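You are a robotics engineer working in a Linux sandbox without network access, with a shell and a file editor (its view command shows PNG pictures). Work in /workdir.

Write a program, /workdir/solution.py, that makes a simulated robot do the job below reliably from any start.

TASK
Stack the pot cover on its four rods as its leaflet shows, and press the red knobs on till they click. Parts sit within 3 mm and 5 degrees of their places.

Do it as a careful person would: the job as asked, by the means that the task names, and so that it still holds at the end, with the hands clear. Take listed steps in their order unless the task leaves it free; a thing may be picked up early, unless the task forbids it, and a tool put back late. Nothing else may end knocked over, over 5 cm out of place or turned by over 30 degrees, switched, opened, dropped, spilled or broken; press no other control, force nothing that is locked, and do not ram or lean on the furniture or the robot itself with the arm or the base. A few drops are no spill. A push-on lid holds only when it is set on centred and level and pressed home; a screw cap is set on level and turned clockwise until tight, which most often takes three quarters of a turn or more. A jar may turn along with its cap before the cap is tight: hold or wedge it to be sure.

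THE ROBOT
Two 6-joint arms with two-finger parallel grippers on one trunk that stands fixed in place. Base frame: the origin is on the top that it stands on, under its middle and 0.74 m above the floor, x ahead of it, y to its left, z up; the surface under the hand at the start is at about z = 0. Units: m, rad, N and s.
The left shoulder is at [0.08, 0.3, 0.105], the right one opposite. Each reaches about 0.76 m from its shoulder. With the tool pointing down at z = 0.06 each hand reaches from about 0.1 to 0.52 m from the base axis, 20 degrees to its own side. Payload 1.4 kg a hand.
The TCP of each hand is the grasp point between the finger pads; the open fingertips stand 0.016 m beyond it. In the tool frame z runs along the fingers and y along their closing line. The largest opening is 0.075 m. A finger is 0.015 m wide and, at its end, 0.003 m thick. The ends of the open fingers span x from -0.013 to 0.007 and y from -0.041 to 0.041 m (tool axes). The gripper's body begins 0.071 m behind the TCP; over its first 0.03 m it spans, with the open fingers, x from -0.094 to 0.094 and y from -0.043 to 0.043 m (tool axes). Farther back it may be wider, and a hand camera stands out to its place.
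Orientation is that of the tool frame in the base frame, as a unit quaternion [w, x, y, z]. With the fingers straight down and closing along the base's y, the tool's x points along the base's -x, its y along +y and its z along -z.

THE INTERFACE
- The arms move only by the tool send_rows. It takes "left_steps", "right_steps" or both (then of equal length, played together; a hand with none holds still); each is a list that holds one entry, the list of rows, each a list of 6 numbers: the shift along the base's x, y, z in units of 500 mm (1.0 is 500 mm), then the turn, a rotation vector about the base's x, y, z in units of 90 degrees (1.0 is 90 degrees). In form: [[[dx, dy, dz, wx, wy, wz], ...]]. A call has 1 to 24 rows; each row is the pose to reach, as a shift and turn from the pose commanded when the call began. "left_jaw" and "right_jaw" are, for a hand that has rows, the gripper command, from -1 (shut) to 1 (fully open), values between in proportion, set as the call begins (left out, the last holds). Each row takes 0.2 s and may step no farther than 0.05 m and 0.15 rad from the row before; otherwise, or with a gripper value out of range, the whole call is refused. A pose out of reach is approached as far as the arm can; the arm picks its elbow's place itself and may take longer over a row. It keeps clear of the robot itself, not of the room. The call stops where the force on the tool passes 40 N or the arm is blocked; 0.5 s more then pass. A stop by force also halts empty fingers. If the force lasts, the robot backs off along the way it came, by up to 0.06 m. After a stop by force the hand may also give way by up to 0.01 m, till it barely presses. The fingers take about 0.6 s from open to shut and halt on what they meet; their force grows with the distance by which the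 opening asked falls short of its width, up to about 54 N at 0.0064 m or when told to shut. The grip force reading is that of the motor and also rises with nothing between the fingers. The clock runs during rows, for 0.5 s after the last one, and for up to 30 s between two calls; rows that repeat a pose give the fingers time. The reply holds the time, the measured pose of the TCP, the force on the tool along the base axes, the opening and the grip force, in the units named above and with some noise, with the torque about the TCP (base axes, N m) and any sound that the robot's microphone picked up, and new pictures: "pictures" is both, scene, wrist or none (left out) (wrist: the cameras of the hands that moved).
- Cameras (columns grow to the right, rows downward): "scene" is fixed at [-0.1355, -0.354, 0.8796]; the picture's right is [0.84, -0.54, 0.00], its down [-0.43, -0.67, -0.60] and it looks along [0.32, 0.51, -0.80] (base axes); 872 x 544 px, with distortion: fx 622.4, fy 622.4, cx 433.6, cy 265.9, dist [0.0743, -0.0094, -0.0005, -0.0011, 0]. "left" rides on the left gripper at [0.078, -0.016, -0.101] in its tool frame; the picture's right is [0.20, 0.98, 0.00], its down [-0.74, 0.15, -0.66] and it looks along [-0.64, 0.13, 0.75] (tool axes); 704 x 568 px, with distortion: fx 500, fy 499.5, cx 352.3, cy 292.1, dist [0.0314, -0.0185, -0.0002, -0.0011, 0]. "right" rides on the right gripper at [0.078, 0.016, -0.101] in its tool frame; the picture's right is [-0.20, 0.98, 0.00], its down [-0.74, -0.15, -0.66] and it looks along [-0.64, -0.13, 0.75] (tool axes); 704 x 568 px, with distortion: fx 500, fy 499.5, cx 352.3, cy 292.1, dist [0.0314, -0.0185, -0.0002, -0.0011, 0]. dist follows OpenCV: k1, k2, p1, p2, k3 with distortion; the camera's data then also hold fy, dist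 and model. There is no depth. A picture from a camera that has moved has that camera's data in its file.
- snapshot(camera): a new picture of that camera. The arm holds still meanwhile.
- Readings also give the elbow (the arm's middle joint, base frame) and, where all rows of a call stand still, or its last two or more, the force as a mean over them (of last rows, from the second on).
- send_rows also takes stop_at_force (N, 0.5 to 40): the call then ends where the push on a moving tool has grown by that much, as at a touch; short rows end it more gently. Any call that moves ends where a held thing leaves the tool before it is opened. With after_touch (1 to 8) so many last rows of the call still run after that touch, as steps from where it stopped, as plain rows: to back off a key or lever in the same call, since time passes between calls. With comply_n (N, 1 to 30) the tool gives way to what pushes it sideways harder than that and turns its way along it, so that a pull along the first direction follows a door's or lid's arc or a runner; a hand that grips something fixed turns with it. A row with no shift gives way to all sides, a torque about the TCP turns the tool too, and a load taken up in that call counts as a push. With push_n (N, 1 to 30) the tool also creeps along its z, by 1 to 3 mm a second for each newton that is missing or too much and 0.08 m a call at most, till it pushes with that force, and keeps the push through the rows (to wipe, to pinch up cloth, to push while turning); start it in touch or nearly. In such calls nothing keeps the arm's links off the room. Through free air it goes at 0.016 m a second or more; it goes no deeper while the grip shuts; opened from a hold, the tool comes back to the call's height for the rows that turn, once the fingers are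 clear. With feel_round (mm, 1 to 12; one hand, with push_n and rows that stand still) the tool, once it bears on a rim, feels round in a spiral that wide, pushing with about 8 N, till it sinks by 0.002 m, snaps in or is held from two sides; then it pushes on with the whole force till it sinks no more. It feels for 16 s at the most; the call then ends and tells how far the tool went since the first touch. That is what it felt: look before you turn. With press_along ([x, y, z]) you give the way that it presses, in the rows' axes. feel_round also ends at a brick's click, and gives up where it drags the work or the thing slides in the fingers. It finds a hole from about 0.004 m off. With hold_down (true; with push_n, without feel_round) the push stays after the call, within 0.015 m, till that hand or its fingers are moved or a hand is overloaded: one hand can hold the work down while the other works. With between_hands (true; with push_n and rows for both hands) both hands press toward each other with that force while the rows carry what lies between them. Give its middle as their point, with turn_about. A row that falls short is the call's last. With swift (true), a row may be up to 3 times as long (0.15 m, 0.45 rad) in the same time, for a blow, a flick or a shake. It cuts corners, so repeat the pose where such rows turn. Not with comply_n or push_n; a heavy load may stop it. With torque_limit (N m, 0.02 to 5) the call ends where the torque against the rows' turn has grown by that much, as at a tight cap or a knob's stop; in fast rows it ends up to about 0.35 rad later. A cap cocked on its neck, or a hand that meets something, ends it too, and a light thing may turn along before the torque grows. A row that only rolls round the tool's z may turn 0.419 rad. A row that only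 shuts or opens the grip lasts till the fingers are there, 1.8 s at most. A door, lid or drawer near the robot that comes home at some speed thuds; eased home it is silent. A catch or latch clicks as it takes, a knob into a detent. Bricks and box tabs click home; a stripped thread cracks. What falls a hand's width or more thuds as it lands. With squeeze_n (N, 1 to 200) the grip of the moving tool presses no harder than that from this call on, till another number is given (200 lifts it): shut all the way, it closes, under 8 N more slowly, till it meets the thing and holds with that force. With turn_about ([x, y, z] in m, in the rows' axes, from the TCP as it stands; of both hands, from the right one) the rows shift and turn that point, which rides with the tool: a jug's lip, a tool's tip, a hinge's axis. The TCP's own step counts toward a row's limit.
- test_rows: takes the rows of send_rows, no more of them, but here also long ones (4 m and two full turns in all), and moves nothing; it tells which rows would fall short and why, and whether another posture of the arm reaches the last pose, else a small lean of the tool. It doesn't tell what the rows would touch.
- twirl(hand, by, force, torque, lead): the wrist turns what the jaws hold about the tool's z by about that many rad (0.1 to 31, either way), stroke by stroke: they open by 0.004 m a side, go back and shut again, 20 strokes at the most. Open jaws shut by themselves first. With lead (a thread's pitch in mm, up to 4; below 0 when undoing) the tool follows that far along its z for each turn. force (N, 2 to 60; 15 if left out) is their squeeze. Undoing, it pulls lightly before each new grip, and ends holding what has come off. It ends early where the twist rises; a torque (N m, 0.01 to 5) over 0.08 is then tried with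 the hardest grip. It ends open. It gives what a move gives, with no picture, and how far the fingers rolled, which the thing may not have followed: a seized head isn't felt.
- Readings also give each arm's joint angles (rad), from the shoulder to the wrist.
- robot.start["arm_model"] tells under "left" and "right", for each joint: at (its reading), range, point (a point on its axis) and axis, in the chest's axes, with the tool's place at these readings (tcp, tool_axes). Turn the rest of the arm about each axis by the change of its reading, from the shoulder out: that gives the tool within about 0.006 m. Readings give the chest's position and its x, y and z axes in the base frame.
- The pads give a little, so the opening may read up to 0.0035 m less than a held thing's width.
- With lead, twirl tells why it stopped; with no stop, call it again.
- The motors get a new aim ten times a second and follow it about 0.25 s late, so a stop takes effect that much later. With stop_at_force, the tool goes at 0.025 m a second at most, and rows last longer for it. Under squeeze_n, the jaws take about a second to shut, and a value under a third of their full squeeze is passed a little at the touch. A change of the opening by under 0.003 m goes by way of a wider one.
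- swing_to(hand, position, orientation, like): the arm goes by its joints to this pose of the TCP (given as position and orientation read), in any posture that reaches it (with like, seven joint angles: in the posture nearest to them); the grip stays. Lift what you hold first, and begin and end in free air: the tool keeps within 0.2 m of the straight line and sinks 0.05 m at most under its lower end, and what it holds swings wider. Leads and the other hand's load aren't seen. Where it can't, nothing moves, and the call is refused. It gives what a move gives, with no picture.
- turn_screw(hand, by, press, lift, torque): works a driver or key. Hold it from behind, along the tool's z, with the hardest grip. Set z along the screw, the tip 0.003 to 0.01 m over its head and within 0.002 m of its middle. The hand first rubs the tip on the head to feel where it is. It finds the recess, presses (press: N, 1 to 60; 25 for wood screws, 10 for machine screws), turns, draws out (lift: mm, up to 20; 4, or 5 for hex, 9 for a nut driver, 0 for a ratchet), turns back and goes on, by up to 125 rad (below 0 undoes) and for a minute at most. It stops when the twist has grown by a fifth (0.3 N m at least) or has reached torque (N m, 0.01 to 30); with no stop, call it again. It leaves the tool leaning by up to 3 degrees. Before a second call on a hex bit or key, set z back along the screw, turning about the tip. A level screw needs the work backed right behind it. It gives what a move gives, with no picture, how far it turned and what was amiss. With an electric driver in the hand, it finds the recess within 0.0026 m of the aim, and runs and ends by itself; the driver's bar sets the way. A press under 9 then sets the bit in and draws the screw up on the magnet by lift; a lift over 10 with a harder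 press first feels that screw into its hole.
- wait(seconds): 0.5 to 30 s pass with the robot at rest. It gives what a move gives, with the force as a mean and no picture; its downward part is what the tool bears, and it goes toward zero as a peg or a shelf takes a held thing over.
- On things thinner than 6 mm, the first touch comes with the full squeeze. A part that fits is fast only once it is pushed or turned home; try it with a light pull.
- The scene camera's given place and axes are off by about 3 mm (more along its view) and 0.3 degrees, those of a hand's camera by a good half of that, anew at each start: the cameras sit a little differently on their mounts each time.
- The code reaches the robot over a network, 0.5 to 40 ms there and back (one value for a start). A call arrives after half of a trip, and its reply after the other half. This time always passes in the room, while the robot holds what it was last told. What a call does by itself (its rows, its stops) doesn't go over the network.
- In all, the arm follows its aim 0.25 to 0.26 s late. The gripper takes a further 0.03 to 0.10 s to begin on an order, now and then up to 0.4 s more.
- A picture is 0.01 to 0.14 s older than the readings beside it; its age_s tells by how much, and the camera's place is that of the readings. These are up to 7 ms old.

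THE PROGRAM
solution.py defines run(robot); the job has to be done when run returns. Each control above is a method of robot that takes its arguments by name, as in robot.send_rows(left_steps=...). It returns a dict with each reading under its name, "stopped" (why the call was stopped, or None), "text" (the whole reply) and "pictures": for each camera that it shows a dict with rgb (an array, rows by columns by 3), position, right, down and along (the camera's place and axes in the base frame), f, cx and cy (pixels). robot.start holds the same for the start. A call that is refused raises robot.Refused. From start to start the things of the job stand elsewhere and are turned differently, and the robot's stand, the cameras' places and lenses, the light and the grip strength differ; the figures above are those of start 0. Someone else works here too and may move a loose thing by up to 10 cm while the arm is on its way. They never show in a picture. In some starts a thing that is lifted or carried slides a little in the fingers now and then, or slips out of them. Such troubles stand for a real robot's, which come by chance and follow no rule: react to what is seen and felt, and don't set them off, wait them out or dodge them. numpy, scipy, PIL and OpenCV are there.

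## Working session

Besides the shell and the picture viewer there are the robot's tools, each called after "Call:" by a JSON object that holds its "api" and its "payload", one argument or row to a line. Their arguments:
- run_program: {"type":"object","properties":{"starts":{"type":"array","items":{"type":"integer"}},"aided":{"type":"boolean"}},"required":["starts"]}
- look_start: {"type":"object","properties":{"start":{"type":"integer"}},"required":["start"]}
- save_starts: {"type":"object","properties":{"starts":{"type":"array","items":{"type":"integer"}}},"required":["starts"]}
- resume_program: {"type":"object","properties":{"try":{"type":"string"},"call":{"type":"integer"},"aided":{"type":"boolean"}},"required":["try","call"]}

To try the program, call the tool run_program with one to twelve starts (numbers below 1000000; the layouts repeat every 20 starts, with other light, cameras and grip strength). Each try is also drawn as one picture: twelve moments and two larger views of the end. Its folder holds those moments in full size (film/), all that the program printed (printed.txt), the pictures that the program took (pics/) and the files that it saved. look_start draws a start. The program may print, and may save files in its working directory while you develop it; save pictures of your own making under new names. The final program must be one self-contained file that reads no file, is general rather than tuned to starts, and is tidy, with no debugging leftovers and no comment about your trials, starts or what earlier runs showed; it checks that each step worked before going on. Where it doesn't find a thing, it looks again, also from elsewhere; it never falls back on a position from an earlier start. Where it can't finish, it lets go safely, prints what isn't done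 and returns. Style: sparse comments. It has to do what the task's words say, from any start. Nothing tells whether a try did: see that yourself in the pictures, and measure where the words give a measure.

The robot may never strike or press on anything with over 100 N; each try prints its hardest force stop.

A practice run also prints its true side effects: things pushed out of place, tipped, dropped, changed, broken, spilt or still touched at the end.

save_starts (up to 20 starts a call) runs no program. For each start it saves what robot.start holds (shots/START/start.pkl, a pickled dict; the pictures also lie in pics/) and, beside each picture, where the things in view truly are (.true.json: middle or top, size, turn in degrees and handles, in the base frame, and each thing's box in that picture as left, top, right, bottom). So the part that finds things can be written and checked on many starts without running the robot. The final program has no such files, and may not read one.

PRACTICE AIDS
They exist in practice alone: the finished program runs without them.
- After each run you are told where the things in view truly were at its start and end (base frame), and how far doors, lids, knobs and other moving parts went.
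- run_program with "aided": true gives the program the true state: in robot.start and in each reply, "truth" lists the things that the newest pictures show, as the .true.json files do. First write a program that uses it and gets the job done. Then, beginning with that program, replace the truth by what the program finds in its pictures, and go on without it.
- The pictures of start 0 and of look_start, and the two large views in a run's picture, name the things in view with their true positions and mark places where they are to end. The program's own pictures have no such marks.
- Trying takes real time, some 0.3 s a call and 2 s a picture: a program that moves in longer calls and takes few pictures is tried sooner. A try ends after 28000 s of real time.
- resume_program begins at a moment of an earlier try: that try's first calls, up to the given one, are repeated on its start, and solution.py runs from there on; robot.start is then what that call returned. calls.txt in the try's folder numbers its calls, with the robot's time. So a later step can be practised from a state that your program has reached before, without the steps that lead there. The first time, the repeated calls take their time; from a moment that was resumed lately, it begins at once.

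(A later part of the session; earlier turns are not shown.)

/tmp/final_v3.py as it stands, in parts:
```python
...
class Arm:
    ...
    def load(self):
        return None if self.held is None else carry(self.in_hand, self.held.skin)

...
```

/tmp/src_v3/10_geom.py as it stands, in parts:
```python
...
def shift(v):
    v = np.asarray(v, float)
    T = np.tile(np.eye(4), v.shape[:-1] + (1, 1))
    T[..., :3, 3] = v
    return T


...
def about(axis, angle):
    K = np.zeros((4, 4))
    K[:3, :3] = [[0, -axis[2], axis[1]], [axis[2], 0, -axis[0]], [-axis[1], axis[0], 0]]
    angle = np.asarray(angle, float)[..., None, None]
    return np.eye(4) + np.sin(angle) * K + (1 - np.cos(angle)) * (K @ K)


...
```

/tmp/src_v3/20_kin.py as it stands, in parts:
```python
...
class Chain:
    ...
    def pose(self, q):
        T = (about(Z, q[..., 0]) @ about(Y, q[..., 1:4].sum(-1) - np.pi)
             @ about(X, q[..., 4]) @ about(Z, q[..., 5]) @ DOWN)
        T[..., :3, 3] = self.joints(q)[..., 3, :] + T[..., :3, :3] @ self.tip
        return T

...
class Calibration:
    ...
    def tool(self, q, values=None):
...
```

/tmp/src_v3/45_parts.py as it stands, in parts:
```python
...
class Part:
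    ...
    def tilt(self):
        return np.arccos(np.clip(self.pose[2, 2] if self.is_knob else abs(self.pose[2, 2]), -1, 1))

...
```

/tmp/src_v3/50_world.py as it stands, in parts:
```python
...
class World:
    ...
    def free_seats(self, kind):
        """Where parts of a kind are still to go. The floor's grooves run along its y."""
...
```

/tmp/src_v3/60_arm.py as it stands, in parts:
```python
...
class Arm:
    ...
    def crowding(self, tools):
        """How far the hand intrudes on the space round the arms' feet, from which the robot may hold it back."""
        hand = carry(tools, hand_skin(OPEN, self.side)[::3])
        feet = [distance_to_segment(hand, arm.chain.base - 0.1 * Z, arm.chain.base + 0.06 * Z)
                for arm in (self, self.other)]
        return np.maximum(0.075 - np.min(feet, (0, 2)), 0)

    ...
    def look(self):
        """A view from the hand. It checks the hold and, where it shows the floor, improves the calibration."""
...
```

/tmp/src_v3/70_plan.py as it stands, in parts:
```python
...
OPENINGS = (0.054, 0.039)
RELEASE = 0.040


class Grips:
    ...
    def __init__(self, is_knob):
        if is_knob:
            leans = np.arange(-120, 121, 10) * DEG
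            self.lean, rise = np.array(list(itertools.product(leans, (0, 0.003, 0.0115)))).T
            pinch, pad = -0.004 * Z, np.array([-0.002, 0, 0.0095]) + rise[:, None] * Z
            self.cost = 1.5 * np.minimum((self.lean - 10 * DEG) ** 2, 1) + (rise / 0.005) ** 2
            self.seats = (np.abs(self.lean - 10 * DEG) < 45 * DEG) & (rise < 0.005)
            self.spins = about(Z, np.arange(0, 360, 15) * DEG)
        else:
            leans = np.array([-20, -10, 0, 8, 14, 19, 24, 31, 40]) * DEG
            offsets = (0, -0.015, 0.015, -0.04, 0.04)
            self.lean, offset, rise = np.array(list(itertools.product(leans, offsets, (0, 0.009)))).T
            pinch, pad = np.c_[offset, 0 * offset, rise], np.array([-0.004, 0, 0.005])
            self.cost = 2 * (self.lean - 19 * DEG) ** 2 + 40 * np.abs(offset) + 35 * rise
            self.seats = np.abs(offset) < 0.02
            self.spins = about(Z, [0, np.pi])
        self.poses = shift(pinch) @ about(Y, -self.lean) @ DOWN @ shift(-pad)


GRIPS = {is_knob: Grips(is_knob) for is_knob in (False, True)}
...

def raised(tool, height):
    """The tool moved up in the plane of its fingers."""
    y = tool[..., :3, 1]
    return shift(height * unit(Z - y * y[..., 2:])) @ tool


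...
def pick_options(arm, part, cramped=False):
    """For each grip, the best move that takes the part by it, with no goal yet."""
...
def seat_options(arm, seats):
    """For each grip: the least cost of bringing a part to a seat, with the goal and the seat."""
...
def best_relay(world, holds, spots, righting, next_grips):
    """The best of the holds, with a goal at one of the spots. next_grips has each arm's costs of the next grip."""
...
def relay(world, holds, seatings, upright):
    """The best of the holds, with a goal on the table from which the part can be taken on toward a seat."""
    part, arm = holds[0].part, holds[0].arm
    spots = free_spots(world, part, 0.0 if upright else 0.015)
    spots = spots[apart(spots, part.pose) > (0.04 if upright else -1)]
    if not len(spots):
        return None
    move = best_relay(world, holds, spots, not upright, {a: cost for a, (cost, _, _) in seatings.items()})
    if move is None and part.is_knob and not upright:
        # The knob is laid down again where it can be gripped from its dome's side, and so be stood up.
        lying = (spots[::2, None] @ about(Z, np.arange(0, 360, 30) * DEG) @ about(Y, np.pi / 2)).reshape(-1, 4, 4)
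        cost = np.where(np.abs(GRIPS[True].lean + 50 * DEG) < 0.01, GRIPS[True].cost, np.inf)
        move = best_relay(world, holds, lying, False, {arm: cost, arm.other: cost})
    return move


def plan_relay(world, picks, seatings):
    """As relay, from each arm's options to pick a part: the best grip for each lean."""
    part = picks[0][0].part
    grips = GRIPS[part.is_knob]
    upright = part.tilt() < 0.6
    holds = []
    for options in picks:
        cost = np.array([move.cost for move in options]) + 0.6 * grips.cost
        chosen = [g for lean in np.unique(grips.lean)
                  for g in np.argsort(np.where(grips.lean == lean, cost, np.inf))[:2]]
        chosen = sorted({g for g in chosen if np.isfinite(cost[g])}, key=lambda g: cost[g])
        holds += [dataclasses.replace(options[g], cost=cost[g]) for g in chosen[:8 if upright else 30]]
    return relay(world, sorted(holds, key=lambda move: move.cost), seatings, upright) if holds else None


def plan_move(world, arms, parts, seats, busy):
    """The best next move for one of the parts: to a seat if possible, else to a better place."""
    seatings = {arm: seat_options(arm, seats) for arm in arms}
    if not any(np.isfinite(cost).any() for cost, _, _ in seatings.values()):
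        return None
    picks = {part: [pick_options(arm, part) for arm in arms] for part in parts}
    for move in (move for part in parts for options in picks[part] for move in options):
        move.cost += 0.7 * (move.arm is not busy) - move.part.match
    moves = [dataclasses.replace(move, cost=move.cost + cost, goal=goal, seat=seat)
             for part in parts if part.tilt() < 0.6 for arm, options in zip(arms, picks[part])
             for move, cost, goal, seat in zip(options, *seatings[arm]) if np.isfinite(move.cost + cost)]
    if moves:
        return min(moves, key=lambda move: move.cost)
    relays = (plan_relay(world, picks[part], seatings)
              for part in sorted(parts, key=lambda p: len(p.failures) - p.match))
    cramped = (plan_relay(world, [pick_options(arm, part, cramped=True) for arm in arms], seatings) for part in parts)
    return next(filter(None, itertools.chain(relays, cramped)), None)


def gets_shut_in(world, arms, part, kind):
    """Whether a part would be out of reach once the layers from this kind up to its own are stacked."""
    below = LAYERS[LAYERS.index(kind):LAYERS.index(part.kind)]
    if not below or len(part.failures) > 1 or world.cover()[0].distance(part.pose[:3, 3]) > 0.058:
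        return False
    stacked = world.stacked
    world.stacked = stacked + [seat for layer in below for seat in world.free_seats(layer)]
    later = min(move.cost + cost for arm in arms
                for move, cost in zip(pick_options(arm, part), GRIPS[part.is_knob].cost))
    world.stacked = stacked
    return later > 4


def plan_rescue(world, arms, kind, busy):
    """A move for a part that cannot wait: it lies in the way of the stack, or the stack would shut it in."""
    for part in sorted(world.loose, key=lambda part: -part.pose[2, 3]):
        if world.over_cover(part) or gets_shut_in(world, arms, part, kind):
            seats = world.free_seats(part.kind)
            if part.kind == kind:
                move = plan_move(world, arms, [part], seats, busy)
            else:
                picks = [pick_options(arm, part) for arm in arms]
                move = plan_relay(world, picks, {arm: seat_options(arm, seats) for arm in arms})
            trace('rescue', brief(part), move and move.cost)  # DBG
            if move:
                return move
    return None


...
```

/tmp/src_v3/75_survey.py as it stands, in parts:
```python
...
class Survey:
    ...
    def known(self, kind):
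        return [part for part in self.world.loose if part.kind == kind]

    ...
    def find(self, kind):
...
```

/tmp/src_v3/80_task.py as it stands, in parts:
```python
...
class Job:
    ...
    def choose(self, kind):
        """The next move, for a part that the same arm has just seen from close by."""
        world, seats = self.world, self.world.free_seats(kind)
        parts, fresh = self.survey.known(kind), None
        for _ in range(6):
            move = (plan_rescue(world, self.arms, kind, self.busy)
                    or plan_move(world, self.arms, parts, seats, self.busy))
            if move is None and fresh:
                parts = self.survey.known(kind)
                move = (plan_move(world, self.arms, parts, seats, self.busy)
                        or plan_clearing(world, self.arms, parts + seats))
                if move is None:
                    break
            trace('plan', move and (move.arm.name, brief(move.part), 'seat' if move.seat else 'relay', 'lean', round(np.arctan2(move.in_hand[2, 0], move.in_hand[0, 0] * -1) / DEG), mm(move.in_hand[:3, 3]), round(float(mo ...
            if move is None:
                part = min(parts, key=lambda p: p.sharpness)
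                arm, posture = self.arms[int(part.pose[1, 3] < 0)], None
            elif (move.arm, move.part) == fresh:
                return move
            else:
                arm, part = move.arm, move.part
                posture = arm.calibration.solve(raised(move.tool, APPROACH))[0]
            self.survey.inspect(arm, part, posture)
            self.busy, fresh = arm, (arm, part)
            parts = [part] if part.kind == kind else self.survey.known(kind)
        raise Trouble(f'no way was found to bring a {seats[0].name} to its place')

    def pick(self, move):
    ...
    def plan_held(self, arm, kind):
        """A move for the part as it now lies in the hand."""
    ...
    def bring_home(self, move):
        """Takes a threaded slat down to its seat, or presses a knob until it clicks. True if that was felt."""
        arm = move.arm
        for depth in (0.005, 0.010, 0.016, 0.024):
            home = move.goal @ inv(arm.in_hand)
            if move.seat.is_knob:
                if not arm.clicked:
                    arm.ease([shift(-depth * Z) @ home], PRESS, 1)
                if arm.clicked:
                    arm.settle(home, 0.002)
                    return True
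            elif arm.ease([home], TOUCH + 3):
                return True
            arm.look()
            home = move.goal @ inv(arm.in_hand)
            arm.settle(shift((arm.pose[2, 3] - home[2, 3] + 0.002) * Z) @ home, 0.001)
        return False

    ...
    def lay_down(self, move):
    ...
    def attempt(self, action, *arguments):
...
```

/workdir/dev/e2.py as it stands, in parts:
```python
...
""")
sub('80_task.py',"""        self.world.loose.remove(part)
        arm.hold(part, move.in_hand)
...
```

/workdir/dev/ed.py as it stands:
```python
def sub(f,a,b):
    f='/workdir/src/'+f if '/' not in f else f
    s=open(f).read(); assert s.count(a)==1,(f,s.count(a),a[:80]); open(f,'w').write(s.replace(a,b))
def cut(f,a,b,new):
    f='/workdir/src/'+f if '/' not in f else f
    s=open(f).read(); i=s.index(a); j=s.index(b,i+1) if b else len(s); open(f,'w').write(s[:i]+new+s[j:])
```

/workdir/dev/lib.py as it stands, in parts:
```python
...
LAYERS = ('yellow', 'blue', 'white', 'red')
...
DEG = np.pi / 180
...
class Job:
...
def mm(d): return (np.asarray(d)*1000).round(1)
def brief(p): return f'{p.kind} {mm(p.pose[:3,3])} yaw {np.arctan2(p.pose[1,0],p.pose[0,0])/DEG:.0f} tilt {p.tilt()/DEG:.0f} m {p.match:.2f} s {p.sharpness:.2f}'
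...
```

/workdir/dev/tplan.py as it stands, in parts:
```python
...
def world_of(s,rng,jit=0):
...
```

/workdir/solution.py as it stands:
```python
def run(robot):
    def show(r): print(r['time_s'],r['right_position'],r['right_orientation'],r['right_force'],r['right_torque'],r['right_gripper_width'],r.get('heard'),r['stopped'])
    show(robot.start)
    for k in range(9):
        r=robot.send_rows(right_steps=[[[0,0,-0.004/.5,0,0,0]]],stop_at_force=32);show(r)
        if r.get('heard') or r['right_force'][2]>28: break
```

Call:
{"api": "resume_program", "payload": {
  "try": "021_start212",
  "call": 252,
  "aided": true
}}

```text
start 212: the program ran to its end; ended at 538 s after 6 calls; force stops 0; side effects: cover white1 is still touched; cover knob1 is still touched; picture: runs/022_start212/film.png
truly, at the start (base frame, m): yellow slat middle [0.178, -0.039, 0.015], turned 92.0 degrees; yellow slat middle [0.462, -0.489, 0.027], turned -135.0 degrees; blue slat middle [0.458, 0.044, 0.027], turned -94.0 degrees; blue slat middle [0.427, -0.321, 0.027], turned 137.0 degrees; white slat middle [0.213, 0.181, 0.027], turned -177.0 degrees; white slat middle [0.247, -0.351, 0.027], turned -73.0 degrees; post knob middle [0.145, 0.114, 0.013], turned 171.0 degrees; post knob middle [0.174, -0.214, 0.014], turned -169.0 degrees; post knob middle [0.345, -0.494, 0.026], turned -47.0 degrees; post knob middle [0.166, -0.154, 0.014], turned 106.0 degrees; slat board middle [0.36, -0.15, 0.01], turned -90.0 degrees; pot cover floor middle [0.315, -0.15, 0.071], turned -90.0 degrees; pot cover leaflet middle [0.642, -0.174, 0.133], turned -90.0 degrees
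truly, at the end (base frame, m): yellow slat middle [0.379, -0.149, 0.043], turned 90.0 degrees; yellow slat middle [0.252, -0.149, 0.043], turned -90.0 degrees; blue slat middle [0.315, -0.085, 0.073], turned 180.0 degrees; blue slat middle [0.315, -0.214, 0.073], turned -180.0 degrees; white slat middle [0.379, -0.149, 0.103], turned -90.0 degrees; white slat middle [0.251, -0.149, 0.103], turned 90.0 degrees; post knob middle [0.379, -0.086, 0.134], turned -151.0 degrees; post knob middle [0.251, -0.214, 0.132], turned 85.0 degrees; post knob middle [0.251, -0.086, 0.132], turned 79.0 degrees; post knob middle [0.379, -0.213, 0.132], turned -136.0 degrees; pot cover floor middle [0.315, -0.15, 0.071], turned -90.0 degrees; slat board middle [0.36, -0.15, 0.01], turned -90.0 degrees; pot cover leaflet middle [0.642, -0.174, 0.133], turned -90.0 degrees
533.8 [0.3797, -0.0846, 0.1388] [0.164, -0.615, 0.763, 0.116] [4.3, 2.8, 5.5] [-0.07, 0.09, -0.04] 0.0247 None None
534.5 [0.3796, -0.0851, 0.1375] [0.166, -0.615, 0.762, 0.116] [1.7, 1.0, 10.2] [-0.16, 0.1, -0.03] 0.0247 None None
535.3 [0.3793, -0.0848, 0.1367] [0.17, -0.614, 0.762, 0.117] [1.1, -0.6, 17.5] [-0.16, 0.23, 0.07] 0.0247 None None
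536.0 [0.3786, -0.0839, 0.1362] [0.174, -0.615, 0.76, 0.118] [-1.5, -1.9, 22.8] [-0.19, 0.29, 0.11] 0.0247 None None
536.8 [0.3786, -0.0839, 0.1331] [0.174, -0.614, 0.76, 0.12] [-2.1, -2.9, 24.0] [-0.2, 0.35, 0.07] 0.0247 None None
537.5 [0.3775, -0.0842, 0.1301] [0.173, -0.614, 0.761, 0.12] [-3.0, -3.2, 25.7] [-0.13, 0.39, 0.05] 0.0247 None None
538.2 [0.3777, -0.0839, 0.1289] [0.176, -0.613, 0.761, 0.123] [-2.1, -4.9, 35.9] [-0.2, 0.5, 0.12] 0.0247 None None
```

```bash
cd /workdir; cp /tmp/final_v3.py solution.py; python3 - <<'E'
import glob,pickle,collections,numpy as np
C=collections.Counter();F=[]
for f in sorted(glob.glob('runs/0*/log.pkl')):
    if int(f[5:8])<11: continue
    st,log,views=pickle.load(open(f,'rb'));n=0;fs=[]
    for name,kw,r,dt in log:
        arm='left' if 'left_steps' in kw else 'right'
        if kw.get('stop_at_force',0)>=25: n+=1;fs.append(r[arm+'_force'][2])
        if any(w in str(r.get('heard')) for w in('snap','click')):
            C[n]+=1
            if n>2: print(f,fs)
            n=0;fs=[]
        elif n and arm+'_jaw' in kw: print('no click',f,fs);n=0;fs=[]
print(C)
E
```

```text
no click runs/014_start35/log.pkl [2.1, 1.5, 2.4, -2.7]
no click runs/014_start35/log.pkl [2.2, 0.6, 2.0, 1.3]
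no click runs/014_start35/log.pkl [1.8, 1.8, 1.4, 1.3]
Counter({0: 162, 1: 39})
```

```bash
cd /workdir/dev && python3 - <<'E'
from ed import *
sub('80_task.py',"(0.005, 0.010, 0.016, 0.024)","(0.005, 0.008, 0.011, 0.014)")
sub('70_plan.py',"(0, 0.003, 0.0115)","(0, 0.003, 0.007, 0.0115)")
cut('70_plan.py','def plan_move(','def gets_shut_in(','''def plan_move(world, arms, parts, seats, handicap):
    """The best next move for one of the parts: to a seat if possible, else to a better place."""
    @functools.cache
    def picks(part, cramped):
        return [[dataclasses.replace(move, cost=move.cost + handicap[arm] + 2 * cramped - part.match)
                 for move in pick_options(arm, part, cramped)] for arm in arms]

    seatings = {arm: seat_options(arm, seats) for arm in arms}
    if not any(np.isfinite(cost).any() for cost, _, _ in seatings.values()):
        return None
    best = cheapest(dataclasses.replace(move, cost=move.cost + cost, goal=goal, seat=seat)
                    for part in parts if part.tilt() < 0.6 for arm, options in zip(arms, picks(part, False))
                    for move, cost, goal, seat in zip(options, *seatings[arm]) if np.isfinite(move.cost + cost))
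    for cramped, part in itertools.product((False, True), sorted(parts, key=lambda p: len(p.failures) - p.match)):
        if best and (best.seat or best.cost < FAIR_COST):
            break
        best = cheapest([best, plan_relay(world, picks(part, cramped), seatings)])
    return best


''')
sub('70_plan.py','''def raised(tool, height):''','''def cheapest(moves):
    return min(filter(None, moves), key=lambda move: move.cost, default=None)


def raised(tool, height):''')
sub('70_plan.py',"RELEASE = 0.040\n","RELEASE = 0.040\nFAIR_COST = 5\n")
sub('70_plan.py',"def plan_rescue(world, arms, kind, busy):","def plan_rescue(world, arms, kind, handicap):")
sub('70_plan.py',"plan_move(world, arms, [part], seats, busy)","plan_move(world, arms, [part], seats, handicap)")
sub('80_task.py',"""        for _ in range(6):
            move = (plan_rescue(world, self.arms, kind, self.busy)
                    or plan_move(world, self.arms, parts, seats, self.busy))
""","""        for reluctance in (0.7, 0.7, 3, 10, 10, 10):
            handicap = {arm: reluctance * (arm is not self.busy) for arm in self.arms}
            move = plan_rescue(world, self.arms, kind, handicap) or plan_move(world, self.arms, parts, seats, handicap)
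""")
sub('80_task.py',"(plan_move(world, self.arms, parts, seats, self.busy)","(plan_move(world, self.arms, parts, seats, handicap)")
E
cd .. && python3 dev/build.py && cat > dev/tfoot.py <<'E'
from tplan import *
rng=np.random.default_rng(0)
W,A=world_of(4,rng)
W.stacked=[s for k in LAYERS[:3] for s in W.free_seats(k)];W.loose=[]
for pos,yaw in eval(sys.argv[1]):
    p=Part('red',shift([*pos,.013])@about(Z,yaw*DEG)@about(Y,96*DEG),0.6);W.loose=[p];t0=time.time()
    m=plan_move(W,A,[p],W.free_seats('red')[:1],{a:0 for a in A})
    print(pos,yaw,'->',m and (m.arm.name,round(float(m.cost),1),mm(m.in_hand[:3,3]),'axis in tool',m.in_hand[:3,2].round(2),m.opening,'crowd',mm(m.arm.crowding(m.tool[None])),'tilt',round(float(np.arcsin(m.tool[2,1])/DEG)),brief(Part('red',m.goal))),round(time.time()-t0,1))
E
bash dev/par.sh dev/tfoot.py "[((.155,.301),65),((.151,.301),65),((.16,.305),67),((.135,.315),50),((.128,.315),60)]" "[((.15,.3),y)for(y)in(0,30,90,120,150,180,240)]"
```

```text
(0.155, 0.301) 65 -> ('left', 6.5, array([-5.5,  0. ,  7.5]), 'axis in tool', array([-0.87,  0.  , -0.5 ]), 0.039, 'crowd', array([19.8]), 'tilt', 0, 'red [400.  270.   29.1] yaw 0 tilt 20 m 0.00 s 0.00') 3.2
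(0.151, 0.301) 65 -> ('left', 7.6, array([-1. , -0.2, 10.8]), 'axis in tool', array([-0.79,  0.55, -0.26]), 0.039, 'crowd', array([2.3]), 'tilt', 7, 'red [430.  180.   30.2] yaw -60 tilt 30 m 0.00 s 0.00') 2.9
(0.16, 0.305) 67 -> ('left', 5.4, array([-5.5,  0. , 10.5]), 'axis in tool', array([-0.87,  0.  , -0.5 ]), 0.039, 'crowd', array([13.7]), 'tilt', 0, 'red [400.  270.   29.1] yaw 0 tilt 20 m 0.00 s 0.00') 2.8
(0.135, 0.315) 50 -> ('left', 9.4, array([-0.9,  0.9, 19.1]), 'axis in tool', array([-0.42,  0.72, -0.54]), 0.033, 'crowd', array([0.2]), 'tilt', -28, 'red [430.  180.   27.6] yaw -30 tilt 10 m 0.00 s 0.00') 2.4
(0.128, 0.315) 60 -> ('left', 11.0, array([-0.9,  0.9, 19.1]), 'axis in tool', array([-0.28,  0.81, -0.51]), 0.033, 'crowd', array([5.9]), 'tilt', -28, 'red [460.  180.   27.6] yaw -30 tilt 10 m 0.00 s 0.00') 2.3
(0.15, 0.3) 0 -> ('left', 6.2, array([-1.3, -0.5, 10.6]), 'axis in tool', array([-0.8 , -0.51, -0.31]), 0.039, 'crowd', array([3.5]), 'tilt', 14, 'red [460.  270.   29.1] yaw 0 tilt 20 m 0.00 s 0.00') 3.4
(0.15, 0.3) 30 -> ('left', 5.7, array([-5.8,  0. , 11.1]), 'axis in tool', array([-0.94,  0.  , -0.34]), 0.039, 'crowd', array([6.4]), 'tilt', 15, 'red [340.  240.   29.1] yaw -60 tilt 20 m 0.00 s 0.00') 3.1
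(0.15, 0.3) 90 -> ('left', 8.9, array([-0.7,  0. , 15. ]), 'axis in tool', array([-0.61,  0.7 , -0.37]), 0.033, 'crowd', array([10.1]), 'tilt', 0, 'red [460.  180.   29.1] yaw -60 tilt 20 m 0.00 s 0.00') 2.9
(0.15, 0.3) 120 -> ('left', 10.7, array([-5.8,  0. , 15.1]), 'axis in tool', array([-0.94,  0.  , -0.34]), 0.039, 'crowd', array([25.4]), 'tilt', 30, 'red [340.  120.   29.1] yaw 0 tilt 20 m 0.00 s 0.00') 2.7
(0.15, 0.3) 150 -> ('left', 5.5, array([-1.6, -0.5, 10.5]), 'axis in tool', array([0.44, 0.81, 0.39]), 0.039, 'crowd', array([3.2]), 'tilt', 14, 'red [250.  240.   25.5] yaw -60 tilt 90 m 0.00 s 0.00') 3.2
(0.15, 0.3) 180 -> ('left', 5.4, array([-1.6, -0.5, 10.5]), 'axis in tool', array([0.81, 0.46, 0.37]), 0.039, 'crowd', array([3.2]), 'tilt', 14, 'red [250.  180.   25.5] yaw -60 tilt 90 m 0.00 s 0.00') 3.7
(0.15, 0.3) 240 -> ('right', 11.4, array([ 1.1,  0. , 18.4]), 'axis in tool', array([ 0.77,  0.  , -0.64]), 0.039, 'crowd', array([22.8]), 'tilt', 30, 'red [280.  120.   27.6] yaw 180 tilt 10 m 0.00 s 0.00') 3.0
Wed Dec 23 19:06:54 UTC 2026
```

```bash
cd /workdir/dev && python3 - <<'E'
from ed import *
cut('70_plan.py',"    if move is None and part.is_knob and not upright:","def plan_relay(",'''    if upright or not part.is_knob or (move and move.cost < FAIR_COST):
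        return move
    # The knob may be laid down again where it can be gripped from its dome's side, and so be stood up.
    lying = (spots[::2, None] @ about(Z, np.arange(0, 360, 30) * DEG) @ about(Y, np.pi / 2)).reshape(-1, 4, 4)
    cost = np.where(np.abs(GRIPS[True].lean + 50 * DEG) < 0.01, GRIPS[True].cost + 2, np.inf)
    return cheapest([move, best_relay(world, holds, lying, False, {arm: cost, arm.other: cost})])


''')
E
cd .. && python3 dev/build.py && python3 dev/tfoot.py "[((.15,.3),y)for(y)in(65,120,240)]"; cat dev/build.py; cat > dev/foot.py <<'E'
def work(self):
    world=self.world
    self.attempt(self.survey.find_cover)
    for arm in self.arms: self.attempt(self.survey.calibrate,arm)
    self.attempt(self.survey.take_stock)
    where=[np.array([.155,.3])];known=self.survey.known;done=[]
    def once():
        def near(kind):
            return [min(known(kind),key=lambda p:np.linalg.norm(p.pose[:2,3]-where[0]))]
        holder=next((a for a in self.arms if a.held),None)
        if holder:
            holder.look();holder.held.failures.append((holder.name,holder.pose));move=self.plan_held(holder,'red')
        else:
            self.survey.find('red')
            old=globals()['plan_move']
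            globals()['plan_move']=lambda w,a,parts,s,h: old(w,a,near('red'),s,h)
            try: move=self.choose('red')
            finally: globals()['plan_move']=old
            if move.seat: done.append(1);print('upright at',brief(move.part));return
            print('pick',move.arm.name,brief(move.part),'cost',round(float(move.cost),1),mm(move.in_hand[:3,3]),move.in_hand[:3,2].round(2),'crowd',mm(move.arm.crowding(move.tool[None])))
            self.pick(move)
        where[0]=move.goal[:2,3]
        self.lay_down(move);print('  laid',mm(move.arm.in_hand[:3,3]),move.arm.in_hand[:3,2].round(2))
    for _ in range(7):
        if not done: self.attempt(once)
Job.work=work
E
python3 dev/build.py dev dev/foot.py
```

```text
(0.15, 0.3) 65 -> ('left', 7.2, array([-1.6, -0.5, 10.5]), 'axis in tool', array([-0.84,  0.53,  0.09]), 0.039, 'crowd', array([3.2]), 'tilt', 14, 'red [160.  150.   13.5] yaw 180 tilt 90 m 0.00 s 0.00') 3.8
(0.15, 0.3) 120 -> ('left', 7.7, array([-1. , -0.2, 10.8]), 'axis in tool', array([-0.11,  0.97,  0.19]), 0.039, 'crowd', array([3.6]), 'tilt', 7, 'red [160.   90.   13.5] yaw 180 tilt 90 m 0.00 s 0.00') 4.2
(0.15, 0.3) 240 -> ('left', 7.2, array([-1.6, -0.5, 10.5]), 'axis in tool', array([ 0.85, -0.51,  0.13]), 0.039, 'crowd', array([3.2]), 'tilt', 14, 'red [160.  150.   13.5] yaw -90 tilt 90 m 0.00 s 0.00') 3.9
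"""python3 dev/build.py [dev|final|extra files]"""
import glob,sys
src='\n\n'.join(open(f).read() for f in sorted(glob.glob('/workdir/src/*.py')))
hooks=open('/workdir/dev/hooks.py').read()
open('/workdir/dev/lib.py','w').write(src+'\n\n'+hooks)
if len(sys.argv)>1:
    if sys.argv[1]=='final':
        out=''.join(l for l in src.splitlines(True) if not l.rstrip().endswith('# DBG'))
    else:
        out=src+'\n\n'+hooks+''.join('\n\n'+open(f).read() for f in sys.argv[1:] if f!='dev')
    open('/workdir/solution.py','w').write(out)
```

Call:
{"api": "run_program", "payload": {
  "starts": [4,24,44,104,124,144,164,224],
  "aided": true
}}

```text
start 4: the program ran to its end; ended at 202 s after 59 calls; force stops 0; side effects: none; picture: runs/023_start4/film.png
truly, at the start (base frame, m): yellow slat middle [0.395, 0.175, 0.027], turned 0.0 degrees; yellow slat middle [0.417, -0.442, 0.024], turned 170.0 degrees; blue slat middle [0.401, 0.087, 0.027], turned 21.0 degrees; blue slat middle [0.241, -0.352, 0.027], turned -8.0 degrees; white slat middle [0.401, 0.326, 0.027], turned -146.0 degrees; white slat middle [0.317, -0.202, 0.027], turned 5.0 degrees; post knob middle [0.165, 0.116, 0.014], turned -67.0 degrees; post knob middle [0.183, -0.203, 0.014], turned -47.0 degrees; post knob middle [0.461, -0.138, 0.026], turned 179.0 degrees; slat board middle [0.36, -0.05, 0.01], turned -90.0 degrees; pot cover floor middle [0.315, -0.05, 0.071], turned -90.0 degrees; pot cover leaflet middle [0.638, -0.07, 0.133], turned -89.0 degrees
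truly, at the end (base frame, m): yellow slat middle [0.395, 0.175, 0.027], turned 0.0 degrees; yellow slat middle [0.417, -0.442, 0.024], turned 170.0 degrees; blue slat middle [0.401, 0.087, 0.027], turned 21.0 degrees; blue slat middle [0.241, -0.352, 0.027], turned -8.0 degrees; white slat middle [0.401, 0.326, 0.027], turned -146.0 degrees; white slat middle [0.317, -0.202, 0.027], turned 5.0 degrees; post knob middle [0.165, 0.116, 0.014], turned -67.0 degrees; post knob middle [0.245, 0.155, 0.026], turned 15.0 degrees; post knob middle [0.183, -0.203, 0.014], turned -47.0 degrees; post knob middle [0.461, -0.138, 0.026], turned 179.0 degrees; pot cover floor middle [0.315, -0.05, 0.071], turned -90.0 degrees; slat board middle [0.36, -0.05, 0.01], turned -90.0 degrees
pick left red [154.2 289.4  13.1] yaw 67 tilt 93 m 0.75 s 1.90 cost 6.6 [-1.3 -0.2 10.6] [ 0.78 -0.56  0.27] crowd [3.1]
  laid [-1.3 -0.2 10.6] [ 0.78 -0.56  0.27]
pick left red [252.  239.3  25.2] yaw 119 tilt 94 m 0.67 s 1.81 cost 2.4 [-5.8  0.  11.1] [-0.94  0.   -0.34] crowd [0.]
  laid [-6.2 -0.1 11.3] [-0.92  0.   -0.39]
upright at red [243.6 146.1  25.5] yaw 0 tilt 0 m 0.88 s 2.20
Not done: still to be put on: yellow slat, yellow slat, blue slat, blue slat, white slat, white slat, knob, knob, knob, knob.
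real 431 waiting 225 sim 202 calls 59 views 16

start 24: the program ran to its end; ended at 188 s after 60 calls; force stops 0; side effects: none; picture: runs/023_start24/film.png
truly, at the start (base frame, m): yellow slat middle [0.395, 0.175, 0.027], turned 0.0 degrees; yellow slat middle [0.417, -0.442, 0.024], turned 170.0 degrees; blue slat middle [0.401, 0.087, 0.027], turned 21.0 degrees; blue slat middle [0.241, -0.352, 0.027], turned -8.0 degrees; white slat middle [0.401, 0.326, 0.027], turned -146.0 degrees; white slat middle [0.317, -0.202, 0.027], turned 5.0 degrees; post knob middle [0.165, 0.116, 0.014], turned -67.0 degrees; post knob middle [0.155, 0.298, 0.013], turned 155.0 degrees; post knob middle [0.183, -0.203, 0.014], turned -47.0 degrees; post knob middle [0.461, -0.138, 0.026], turned 179.0 degrees; slat board middle [0.36, -0.05, 0.01], turned -90.0 degrees; pot cover floor middle [0.315, -0.05, 0.071], turned -90.0 degrees; pot cover leaflet middle [0.638, -0.07, 0.133], turned -89.0 degrees
truly, at the end (base frame, m): yellow slat middle [0.395, 0.175, 0.027], turned 0.0 degrees; yellow slat middle [0.417, -0.442, 0.024], turned 170.0 degrees; blue slat middle [0.401, 0.087, 0.027], turned 21.0 degrees; blue slat middle [0.241, -0.352, 0.027], turned -8.0 degrees; white slat middle [0.401, 0.326, 0.027], turned -146.0 degrees; white slat middle [0.317, -0.202, 0.027], turned 5.0 degrees; post knob middle [0.165, 0.116, 0.014], turned -67.0 degrees; post knob middle [0.405, -0.275, 0.026], turned 77.0 degrees; post knob middle [0.183, -0.203, 0.014], turned -47.0 degrees; post knob middle [0.461, -0.138, 0.026], turned 179.0 degrees; pot cover floor middle [0.315, -0.05, 0.071], turned -90.0 degrees; slat board middle [0.36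, -0.05, 0.01], turned -90.0 degrees
pick left red [154.4 298.7  13.1] yaw 70 tilt 92 m 0.69 s 1.91 cost 6.5 [-1.6 -0.5 10.5] [ 0.82 -0.56  0.05] crowd [0.]
  laid [-3.3 -0.5 12.2] [ 0.82 -0.56  0.05]
pick right red [254.6 149.3  25.2] yaw 116 tilt 93 m 0.84 s 1.80 cost 2.6 [ 1.5  0.  10.5] [ 0.87  0.   -0.5 ] crowd [0.]
  laid [ 0.8 -0.2 10.1] [ 0.83 -0.   -0.55]
upright at red [ 402.7 -275.1   25.6] yaw -0 tilt 0 m 0.85 s 1.83
Not done: still to be put on: yellow slat, yellow slat, blue slat, blue slat, white slat, white slat, knob, knob, knob, knob.
real 383 waiting 208 sim 188 calls 60 views 15

start 44: the program ran to its end; ended at 197 s after 56 calls; force stops 0; side effects: none; picture: runs/023_start44/film.png
truly, at the start (base frame, m): yellow slat middle [0.395, 0.175, 0.027], turned 0.0 degrees; yellow slat middle [0.417, -0.442, 0.024], turned 170.0 degrees; blue slat middle [0.401, 0.087, 0.027], turned 21.0 degrees; blue slat middle [0.241, -0.352, 0.027], turned -8.0 degrees; white slat middle [0.401, 0.326, 0.027], turned -146.0 degrees; white slat middle [0.317, -0.202, 0.027], turned 5.0 degrees; post knob middle [0.165, 0.116, 0.014], turned -67.0 degrees; post knob middle [0.155, 0.298, 0.013], turned 155.0 degrees; post knob middle [0.461, -0.138, 0.026], turned 179.0 degrees; slat board middle [0.36, -0.05, 0.01], turned -90.0 degrees; pot cover floor middle [0.315, -0.05, 0.071], turned -90.0 degrees; pot cover leaflet middle [0.638, -0.07, 0.133], turned -89.0 degrees
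truly, at the end (base frame, m): yellow slat middle [0.395, 0.175, 0.027], turned 0.0 degrees; yellow slat middle [0.417, -0.442, 0.024], turned 170.0 degrees; blue slat middle [0.401, 0.087, 0.027], turned 21.0 degrees; blue slat middle [0.241, -0.352, 0.027], turned -8.0 degrees; white slat middle [0.401, 0.326, 0.027], turned -146.0 degrees; white slat middle [0.317, -0.202, 0.027], turned 5.0 degrees; post knob middle [0.165, 0.116, 0.014], turned -67.0 degrees; post knob middle [0.244, 0.174, 0.026], turned 10.0 degrees; post knob middle [0.461, -0.138, 0.026], turned 179.0 degrees; pot cover floor middle [0.315, -0.05, 0.071], turned -90.0 degrees; slat board middle [0.36, -0.05, 0.01], turned -90.0 degrees
pick left red [152.3 299.8  13. ] yaw 63 tilt 102 m 0.74 s 1.81 cost 6.7 [-1.6 -0.5 10.5] [ 0.79 -0.58  0.21] crowd [1.1]
  laid [-2.8 -1.5 11.7] [ 0.81 -0.58  0.09]
pick left red [250.6 180.5  25. ] yaw 120 tilt 92 m 0.76 s 1.84 cost 3.2 [-5.9  0.  11.8] [-0.98  0.   -0.17] crowd [0.]
  laid [-8.2  0.3 11.8] [-0.98 -0.   -0.2 ]
upright at red [240.8 175.4  25.4] yaw 0 tilt 0 m 0.79 s 2.18
Not done: still to be put on: yellow slat, yellow slat, blue slat, blue slat, white slat, white slat, knob, knob, knob, knob.
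real 412 waiting 215 sim 197 calls 56 views 15

start 104: the program ran to its end; ended at 305 s after 91 calls; force stops 0; side effects: none; picture: runs/023_start104/film.png
truly, at the start (base frame, m): yellow slat middle [0.395, 0.175, 0.027], turned 0.0 degrees; yellow slat middle [0.417, -0.442, 0.024], turned 170.0 degrees; blue slat middle [0.401, 0.087, 0.027], turned 21.0 degrees; blue slat middle [0.241, -0.352, 0.027], turned -8.0 degrees; white slat middle [0.401, 0.326, 0.027], turned -146.0 degrees; white slat middle [0.317, -0.202, 0.027], turned 5.0 degrees; post knob middle [0.165, 0.116, 0.014], turned -67.0 degrees; post knob middle [0.155, 0.298, 0.013], turned 155.0 degrees; post knob middle [0.183, -0.203, 0.014], turned -47.0 degrees; post knob middle [0.461, -0.138, 0.026], turned 179.0 degrees; slat board middle [0.36, -0.05, 0.01], turned -90.0 degrees; pot cover floor middle [0.315, -0.05, 0.071], turned -90.0 degrees; pot cover leaflet middle [0.638, -0.07, 0.133], turned -89.0 degrees
truly, at the end (base frame, m): yellow slat middle [0.395, 0.175, 0.027], turned 0.0 degrees; yellow slat middle [0.417, -0.442, 0.024], turned 170.0 degrees; blue slat middle [0.401, 0.087, 0.027], turned 21.0 degrees; blue slat middle [0.241, -0.352, 0.027], turned -8.0 degrees; white slat middle [0.401, 0.326, 0.027], turned -146.0 degrees; white slat middle [0.317, -0.202, 0.027], turned 5.0 degrees; post knob middle [0.165, 0.116, 0.014], turned -67.0 degrees; post knob middle [0.24, 0.116, 0.026], turned 7.0 degrees; post knob middle [0.183, -0.203, 0.014], turned -47.0 degrees; post knob middle [0.461, -0.138, 0.026], turned 179.0 degrees; pot cover floor middle [0.315, -0.05, 0.071], turned -90.0 degrees; slat board middle [0.36,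 -0.05, 0.01], turned -90.0 degrees
pick left red [155.  298.6  13. ] yaw 67 tilt 95 m 0.70 s 1.89 cost 6.5 [-1.6 -0.5 10.5] [ 0.81 -0.59  0.09] crowd [0.]
  laid [-1.8 -0.5  9.4] [ 0.81 -0.59  0.09]
pick right red [257.4 176.6  25.1] yaw 120 tilt 100 m 0.83 s 1.72 cost 4.3 [ 1.8  0.  11.1] [ 0.94  0.   -0.34] crowd [0.]
Trouble: the place for the knob does not suit any more.
  laid [ 1.1 -0.  11.7] [ 0.98  0.   -0.21]
Trouble: the blue slat is not where it was seen.
pick right red [160.6  34.2  12.8] yaw 90 tilt 95 m 0.74 s 1.90 cost 2.1 [1.1 0.  6.9] [ 0.77  0.   -0.64] crowd [0.]
Trouble: the knob is no longer where it was seen.
pick left red [158.7  30.7  12.8] yaw 77 tilt 91 m 0.86 s 2.19 cost 3.3 [-5.9  0.  11.8] [-0.98  0.   -0.17] crowd [0.]
  laid [-8.8  0.1 11.6] [-0.99  0.   -0.17]
upright at red [240.4 116.8  25.5] yaw 0 tilt 0 m 0.79 s 2.22
Not done: still to be put on: yellow slat, yellow slat, blue slat, blue slat, white slat, white slat, knob, knob, knob, knob.
real 590 waiting 348 sim 305 calls 91 views 25

start 124: the program ran to its end; ended at 209 s after 58 calls; force stops 0; side effects: none; picture: runs/023_start124/film.png
truly, at the start (base frame, m): yellow slat middle [0.395, 0.175, 0.027], turned 0.0 degrees; yellow slat middle [0.417, -0.442, 0.024], turned 170.0 degrees; blue slat middle [0.401, 0.087, 0.027], turned 21.0 degrees; blue slat middle [0.241, -0.352, 0.027], turned -8.0 degrees; white slat middle [0.401, 0.326, 0.027], turned -146.0 degrees; white slat middle [0.317, -0.202, 0.027], turned 5.0 degrees; post knob middle [0.165, 0.116, 0.014], turned -67.0 degrees; post knob middle [0.155, 0.298, 0.013], turned 155.0 degrees; post knob middle [0.183, -0.203, 0.014], turned -47.0 degrees; post knob middle [0.461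, -0.138, 0.026], turned 179.0 degrees; slat board middle [0.36, -0.05, 0.01], turned -90.0 degrees; pot cover floor middle [0.315, -0.05, 0.071], turned -90.0 degrees; pot cover leaflet middle [0.638, -0.07, 0.133], turned -89.0 degrees
truly, at the end (base frame, m): yellow slat middle [0.395, 0.175, 0.027], turned 0.0 degrees; yellow slat middle [0.417, -0.442, 0.024], turned 170.0 degrees; blue slat middle [0.401, 0.087, 0.027], turned 21.0 degrees; blue slat middle [0.241, -0.352, 0.027], turned -8.0 degrees; white slat middle [0.401, 0.326, 0.027], turned -146.0 degrees; white slat middle [0.317, -0.202, 0.027], turned 5.0 degrees; post knob middle [0.165, 0.116, 0.014], turned -67.0 degrees; post knob middle [0.247, 0.15, 0.026], turned 22.0 degrees; post knob middle [0.183, -0.203, 0.014], turned -47.0 degrees; post knob middle [0.461, -0.138, 0.026], turned 179.0 degrees; pot cover floor middle [0.315, -0.05, 0.071], turned -90.0 degrees; slat board middle [0.36, -0.05, 0.01], turned -90.0 degrees
pick left red [149.6 293.7  13.1] yaw 71 tilt 92 m 0.73 s 1.93 cost 7.4 [-1.3 -0.2 10.6] [ 0.78 -0.57  0.25] crowd [6.1]
  laid [-2.  -0.2 11.8] [ 0.78 -0.57  0.25]
pick left red [249.5 209.4  25.1] yaw 121 tilt 92 m 0.71 s 1.95 cost 2.6 [-5.8  0.  11.1] [-0.94  0.   -0.34] crowd [0.]
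  laid [-6.5 -0.3 12.1] [-0.93 -0.   -0.37]
upright at red [241.7 146.2  25.7] yaw 0 tilt 0 m 0.81 s 2.16
Not done: still to be put on: yellow slat, yellow slat, blue slat, blue slat, white slat, white slat, knob, knob, knob, knob.
real 410 waiting 227 sim 208 calls 58 views 16

start 144: the program ran to its end; ended at 245 s after 66 calls; force stops 0; side effects: none; picture: runs/023_start144/film.png
truly, at the start (base frame, m): yellow slat middle [0.395, 0.175, 0.027], turned 0.0 degrees; yellow slat middle [0.417, -0.442, 0.024], turned 170.0 degrees; blue slat middle [0.401, 0.087, 0.027], turned 21.0 degrees; blue slat middle [0.241, -0.352, 0.027], turned -8.0 degrees; white slat middle [0.401, 0.326, 0.027], turned -146.0 degrees; white slat middle [0.317, -0.202, 0.027], turned 5.0 degrees; post knob middle [0.165, 0.116, 0.014], turned -67.0 degrees; post knob middle [0.155, 0.298, 0.013], turned 155.0 degrees; post knob middle [0.183, -0.203, 0.014], turned -47.0 degrees; post knob middle [0.461, -0.138, 0.026], turned 179.0 degrees; slat board middle [0.36, -0.05, 0.01], turned -90.0 degrees; pot cover floor middle [0.315, -0.05, 0.071], turned -90.0 degrees; pot cover leaflet middle [0.638, -0.07, 0.133], turned -89.0 degrees
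truly, at the end (base frame, m): yellow slat middle [0.395, 0.175, 0.027], turned 0.0 degrees; yellow slat middle [0.417, -0.442, 0.024], turned 170.0 degrees; blue slat middle [0.401, 0.087, 0.027], turned 21.0 degrees; blue slat middle [0.241, -0.352, 0.027], turned -8.0 degrees; white slat middle [0.401, 0.326, 0.027], turned -146.0 degrees; white slat middle [0.317, -0.202, 0.027], turned 5.0 degrees; post knob middle [0.165, 0.116, 0.014], turned -67.0 degrees; post knob middle [0.161, 0.011, 0.014], turned 75.0 degrees; post knob middle [0.183, -0.203, 0.014], turned -47.0 degrees; post knob middle [0.461, -0.138, 0.026], turned 179.0 degrees; pot cover floor middle [0.315, -0.05, 0.071], turned -90.0 degrees
pick left red [156.  302.7  13. ] yaw 63 tilt 100 m 0.78 s 1.80 cost 6.7 [-1.6 -0.5 10.5] [ 0.8  -0.57  0.19] crowd [1.4]
  laid [-2.  -0.5 10. ] [ 0.8  -0.57  0.19]
pick right red [256.7 172.9  24.8] yaw 125 tilt 101 m 0.80 s 1.92 cost 3.0 [-5.8  0.  11.1] [-0.94  0.   -0.34] crowd [0.]
Trouble: the place for the knob does not suit any more.
  laid [-4.8 -0.  11.7] [-0.97 -0.   -0.26]
upright at red [161.3  16.9  13.5] yaw 0 tilt 0 m 0.79 s 1.90
Not done: still to be put on: yellow slat, yellow slat, blue slat, blue slat, white slat, white slat, knob, knob, knob, knob.
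real 497 waiting 270 sim 245 calls 66 views 18

start 164: the program ran to its end; ended at 206 s after 62 calls; force stops 0; side effects: none; picture: runs/023_start164/film.png
truly, at the start (base frame, m): yellow slat middle [0.395, 0.175, 0.027], turned 0.0 degrees; yellow slat middle [0.417, -0.442, 0.024], turned 170.0 degrees; blue slat middle [0.401, 0.087, 0.027], turned 21.0 degrees; blue slat middle [0.241, -0.352, 0.027], turned -8.0 degrees; white slat middle [0.401, 0.326, 0.027], turned -146.0 degrees; white slat middle [0.317, -0.202, 0.027], turned 5.0 degrees; post knob middle [0.165, 0.116, 0.014], turned -67.0 degrees; post knob middle [0.155, 0.298, 0.013], turned 155.0 degrees; post knob middle [0.183, -0.203, 0.014], turned -47.0 degrees; post knob middle [0.461, -0.138, 0.026], turned 179.0 degrees; slat board middle [0.36, -0.05, 0.01], turned -90.0 degrees; pot cover floor middle [0.315, -0.05, 0.071], turned -90.0 degrees; pot cover leaflet middle [0.638, -0.07, 0.133], turned -89.0 degrees
truly, at the end (base frame, m): yellow slat middle [0.395, 0.175, 0.027], turned 0.0 degrees; yellow slat middle [0.417, -0.442, 0.024], turned 170.0 degrees; blue slat middle [0.401, 0.087, 0.027], turned 21.0 degrees; blue slat middle [0.241, -0.352, 0.027], turned -8.0 degrees; white slat middle [0.401, 0.326, 0.027], turned -146.0 degrees; white slat middle [0.317, -0.202, 0.027], turned 5.0 degrees; post knob middle [0.165, 0.116, 0.014], turned -67.0 degrees; post knob middle [0.245, 0.145, 0.026], turned -168.0 degrees; post knob middle [0.183, -0.203, 0.014], turned -47.0 degrees; post knob middle [0.461, -0.138, 0.026], turned 179.0 degrees; pot cover floor middle [0.315, -0.05, 0.071], turned -90.0 degrees; slat board middle [0.36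, -0.05, 0.01], turned -90.0 degrees
pick left red [150.5 298.1  13.3] yaw 68 tilt 93 m 0.79 s 1.90 cost 7.1 [-1.6 -0.5 10.5] [ 0.82 -0.56  0.06] crowd [3.5]
  laid [-2.1 -0.5  9.5] [ 0.82 -0.56  0.06]
Trouble: the knob is not where it was seen.
pick left red [282.3 208.   24.8] yaw 161 tilt 91 m 0.84 s 1.86 cost 3.2 [-5.9  0.  11.8] [-0.98  0.   -0.17] crowd [0.]
  laid [-7.2 -0.1 12.2] [-0.98 -0.   -0.18]
upright at red [241.6 146.   25.3] yaw 0 tilt 0 m 0.82 s 2.16
Not done: still to be put on: yellow slat, yellow slat, blue slat, blue slat, white slat, white slat, knob, knob, knob, knob.
real 421 waiting 235 sim 206 calls 62 views 16

start 224: the program ran to its end; ended at 215 s after 65 calls; force stops 0; side effects: none; picture: runs/023_start224/film.png
truly, at the start (base frame, m): yellow slat middle [0.395, 0.175, 0.027], turned 0.0 degrees; yellow slat middle [0.417, -0.442, 0.024], turned 170.0 degrees; blue slat middle [0.401, 0.087, 0.027], turned 21.0 degrees; blue slat middle [0.241, -0.352, 0.027], turned -8.0 degrees; white slat middle [0.401, 0.326, 0.027], turned -146.0 degrees; white slat middle [0.317, -0.202, 0.027], turned 5.0 degrees; post knob middle [0.165, 0.116, 0.014], turned -67.0 degrees; post knob middle [0.183, -0.203, 0.014], turned -47.0 degrees; post knob middle [0.461, -0.138, 0.026], turned 179.0 degrees; slat board middle [0.36, -0.05, 0.01], turned -90.0 degrees; pot cover floor middle [0.315, -0.05, 0.071], turned -90.0 degrees; pot cover leaflet middle [0.638, -0.07, 0.133], turned -89.0 degrees
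truly, at the end (base frame, m): yellow slat middle [0.395, 0.175, 0.027], turned 0.0 degrees; yellow slat middle [0.417, -0.442, 0.024], turned 170.0 degrees; blue slat middle [0.401, 0.087, 0.027], turned 21.0 degrees; blue slat middle [0.241, -0.352, 0.027], turned -8.0 degrees; white slat middle [0.401, 0.326, 0.027], turned -146.0 degrees; white slat middle [0.317, -0.202, 0.027], turned 5.0 degrees; post knob middle [0.165, 0.116, 0.014], turned -67.0 degrees; post knob middle [0.397, -0.274, 0.026], turned 75.0 degrees; post knob middle [0.183, -0.203, 0.014], turned -47.0 degrees; post knob middle [0.461, -0.138, 0.026], turned 179.0 degrees; pot cover floor middle [0.315, -0.05, 0.071], turned -90.0 degrees; slat board middle [0.36, -0.05, 0.01], turned -90.0 degrees
pick left red [155.8 295.2  13. ] yaw 71 tilt 92 m 0.82 s 1.89 cost 6.5 [-1.6 -0.5 10.5] [ 0.83 -0.56  0.04] crowd [0.]
  laid [-1.3 -0.5 10.8] [ 0.83 -0.56  0.04]
pick right red [254.8 149.7  24.9] yaw 116 tilt 92 m 0.83 s 1.79 cost 2.7 [ 1.5  0.  10.5] [ 0.87  0.   -0.5 ] crowd [0.]
Trouble: the knob has left the fingers.
upright at red [ 397.1 -278.6   25.5] yaw -0 tilt 0 m 0.91 s 2.08
Not done: still to be put on: yellow slat, yellow slat, blue slat, blue slat, white slat, white slat, knob, knob, knob, knob.
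real 434 waiting 242 sim 215 calls 65 views 18
```

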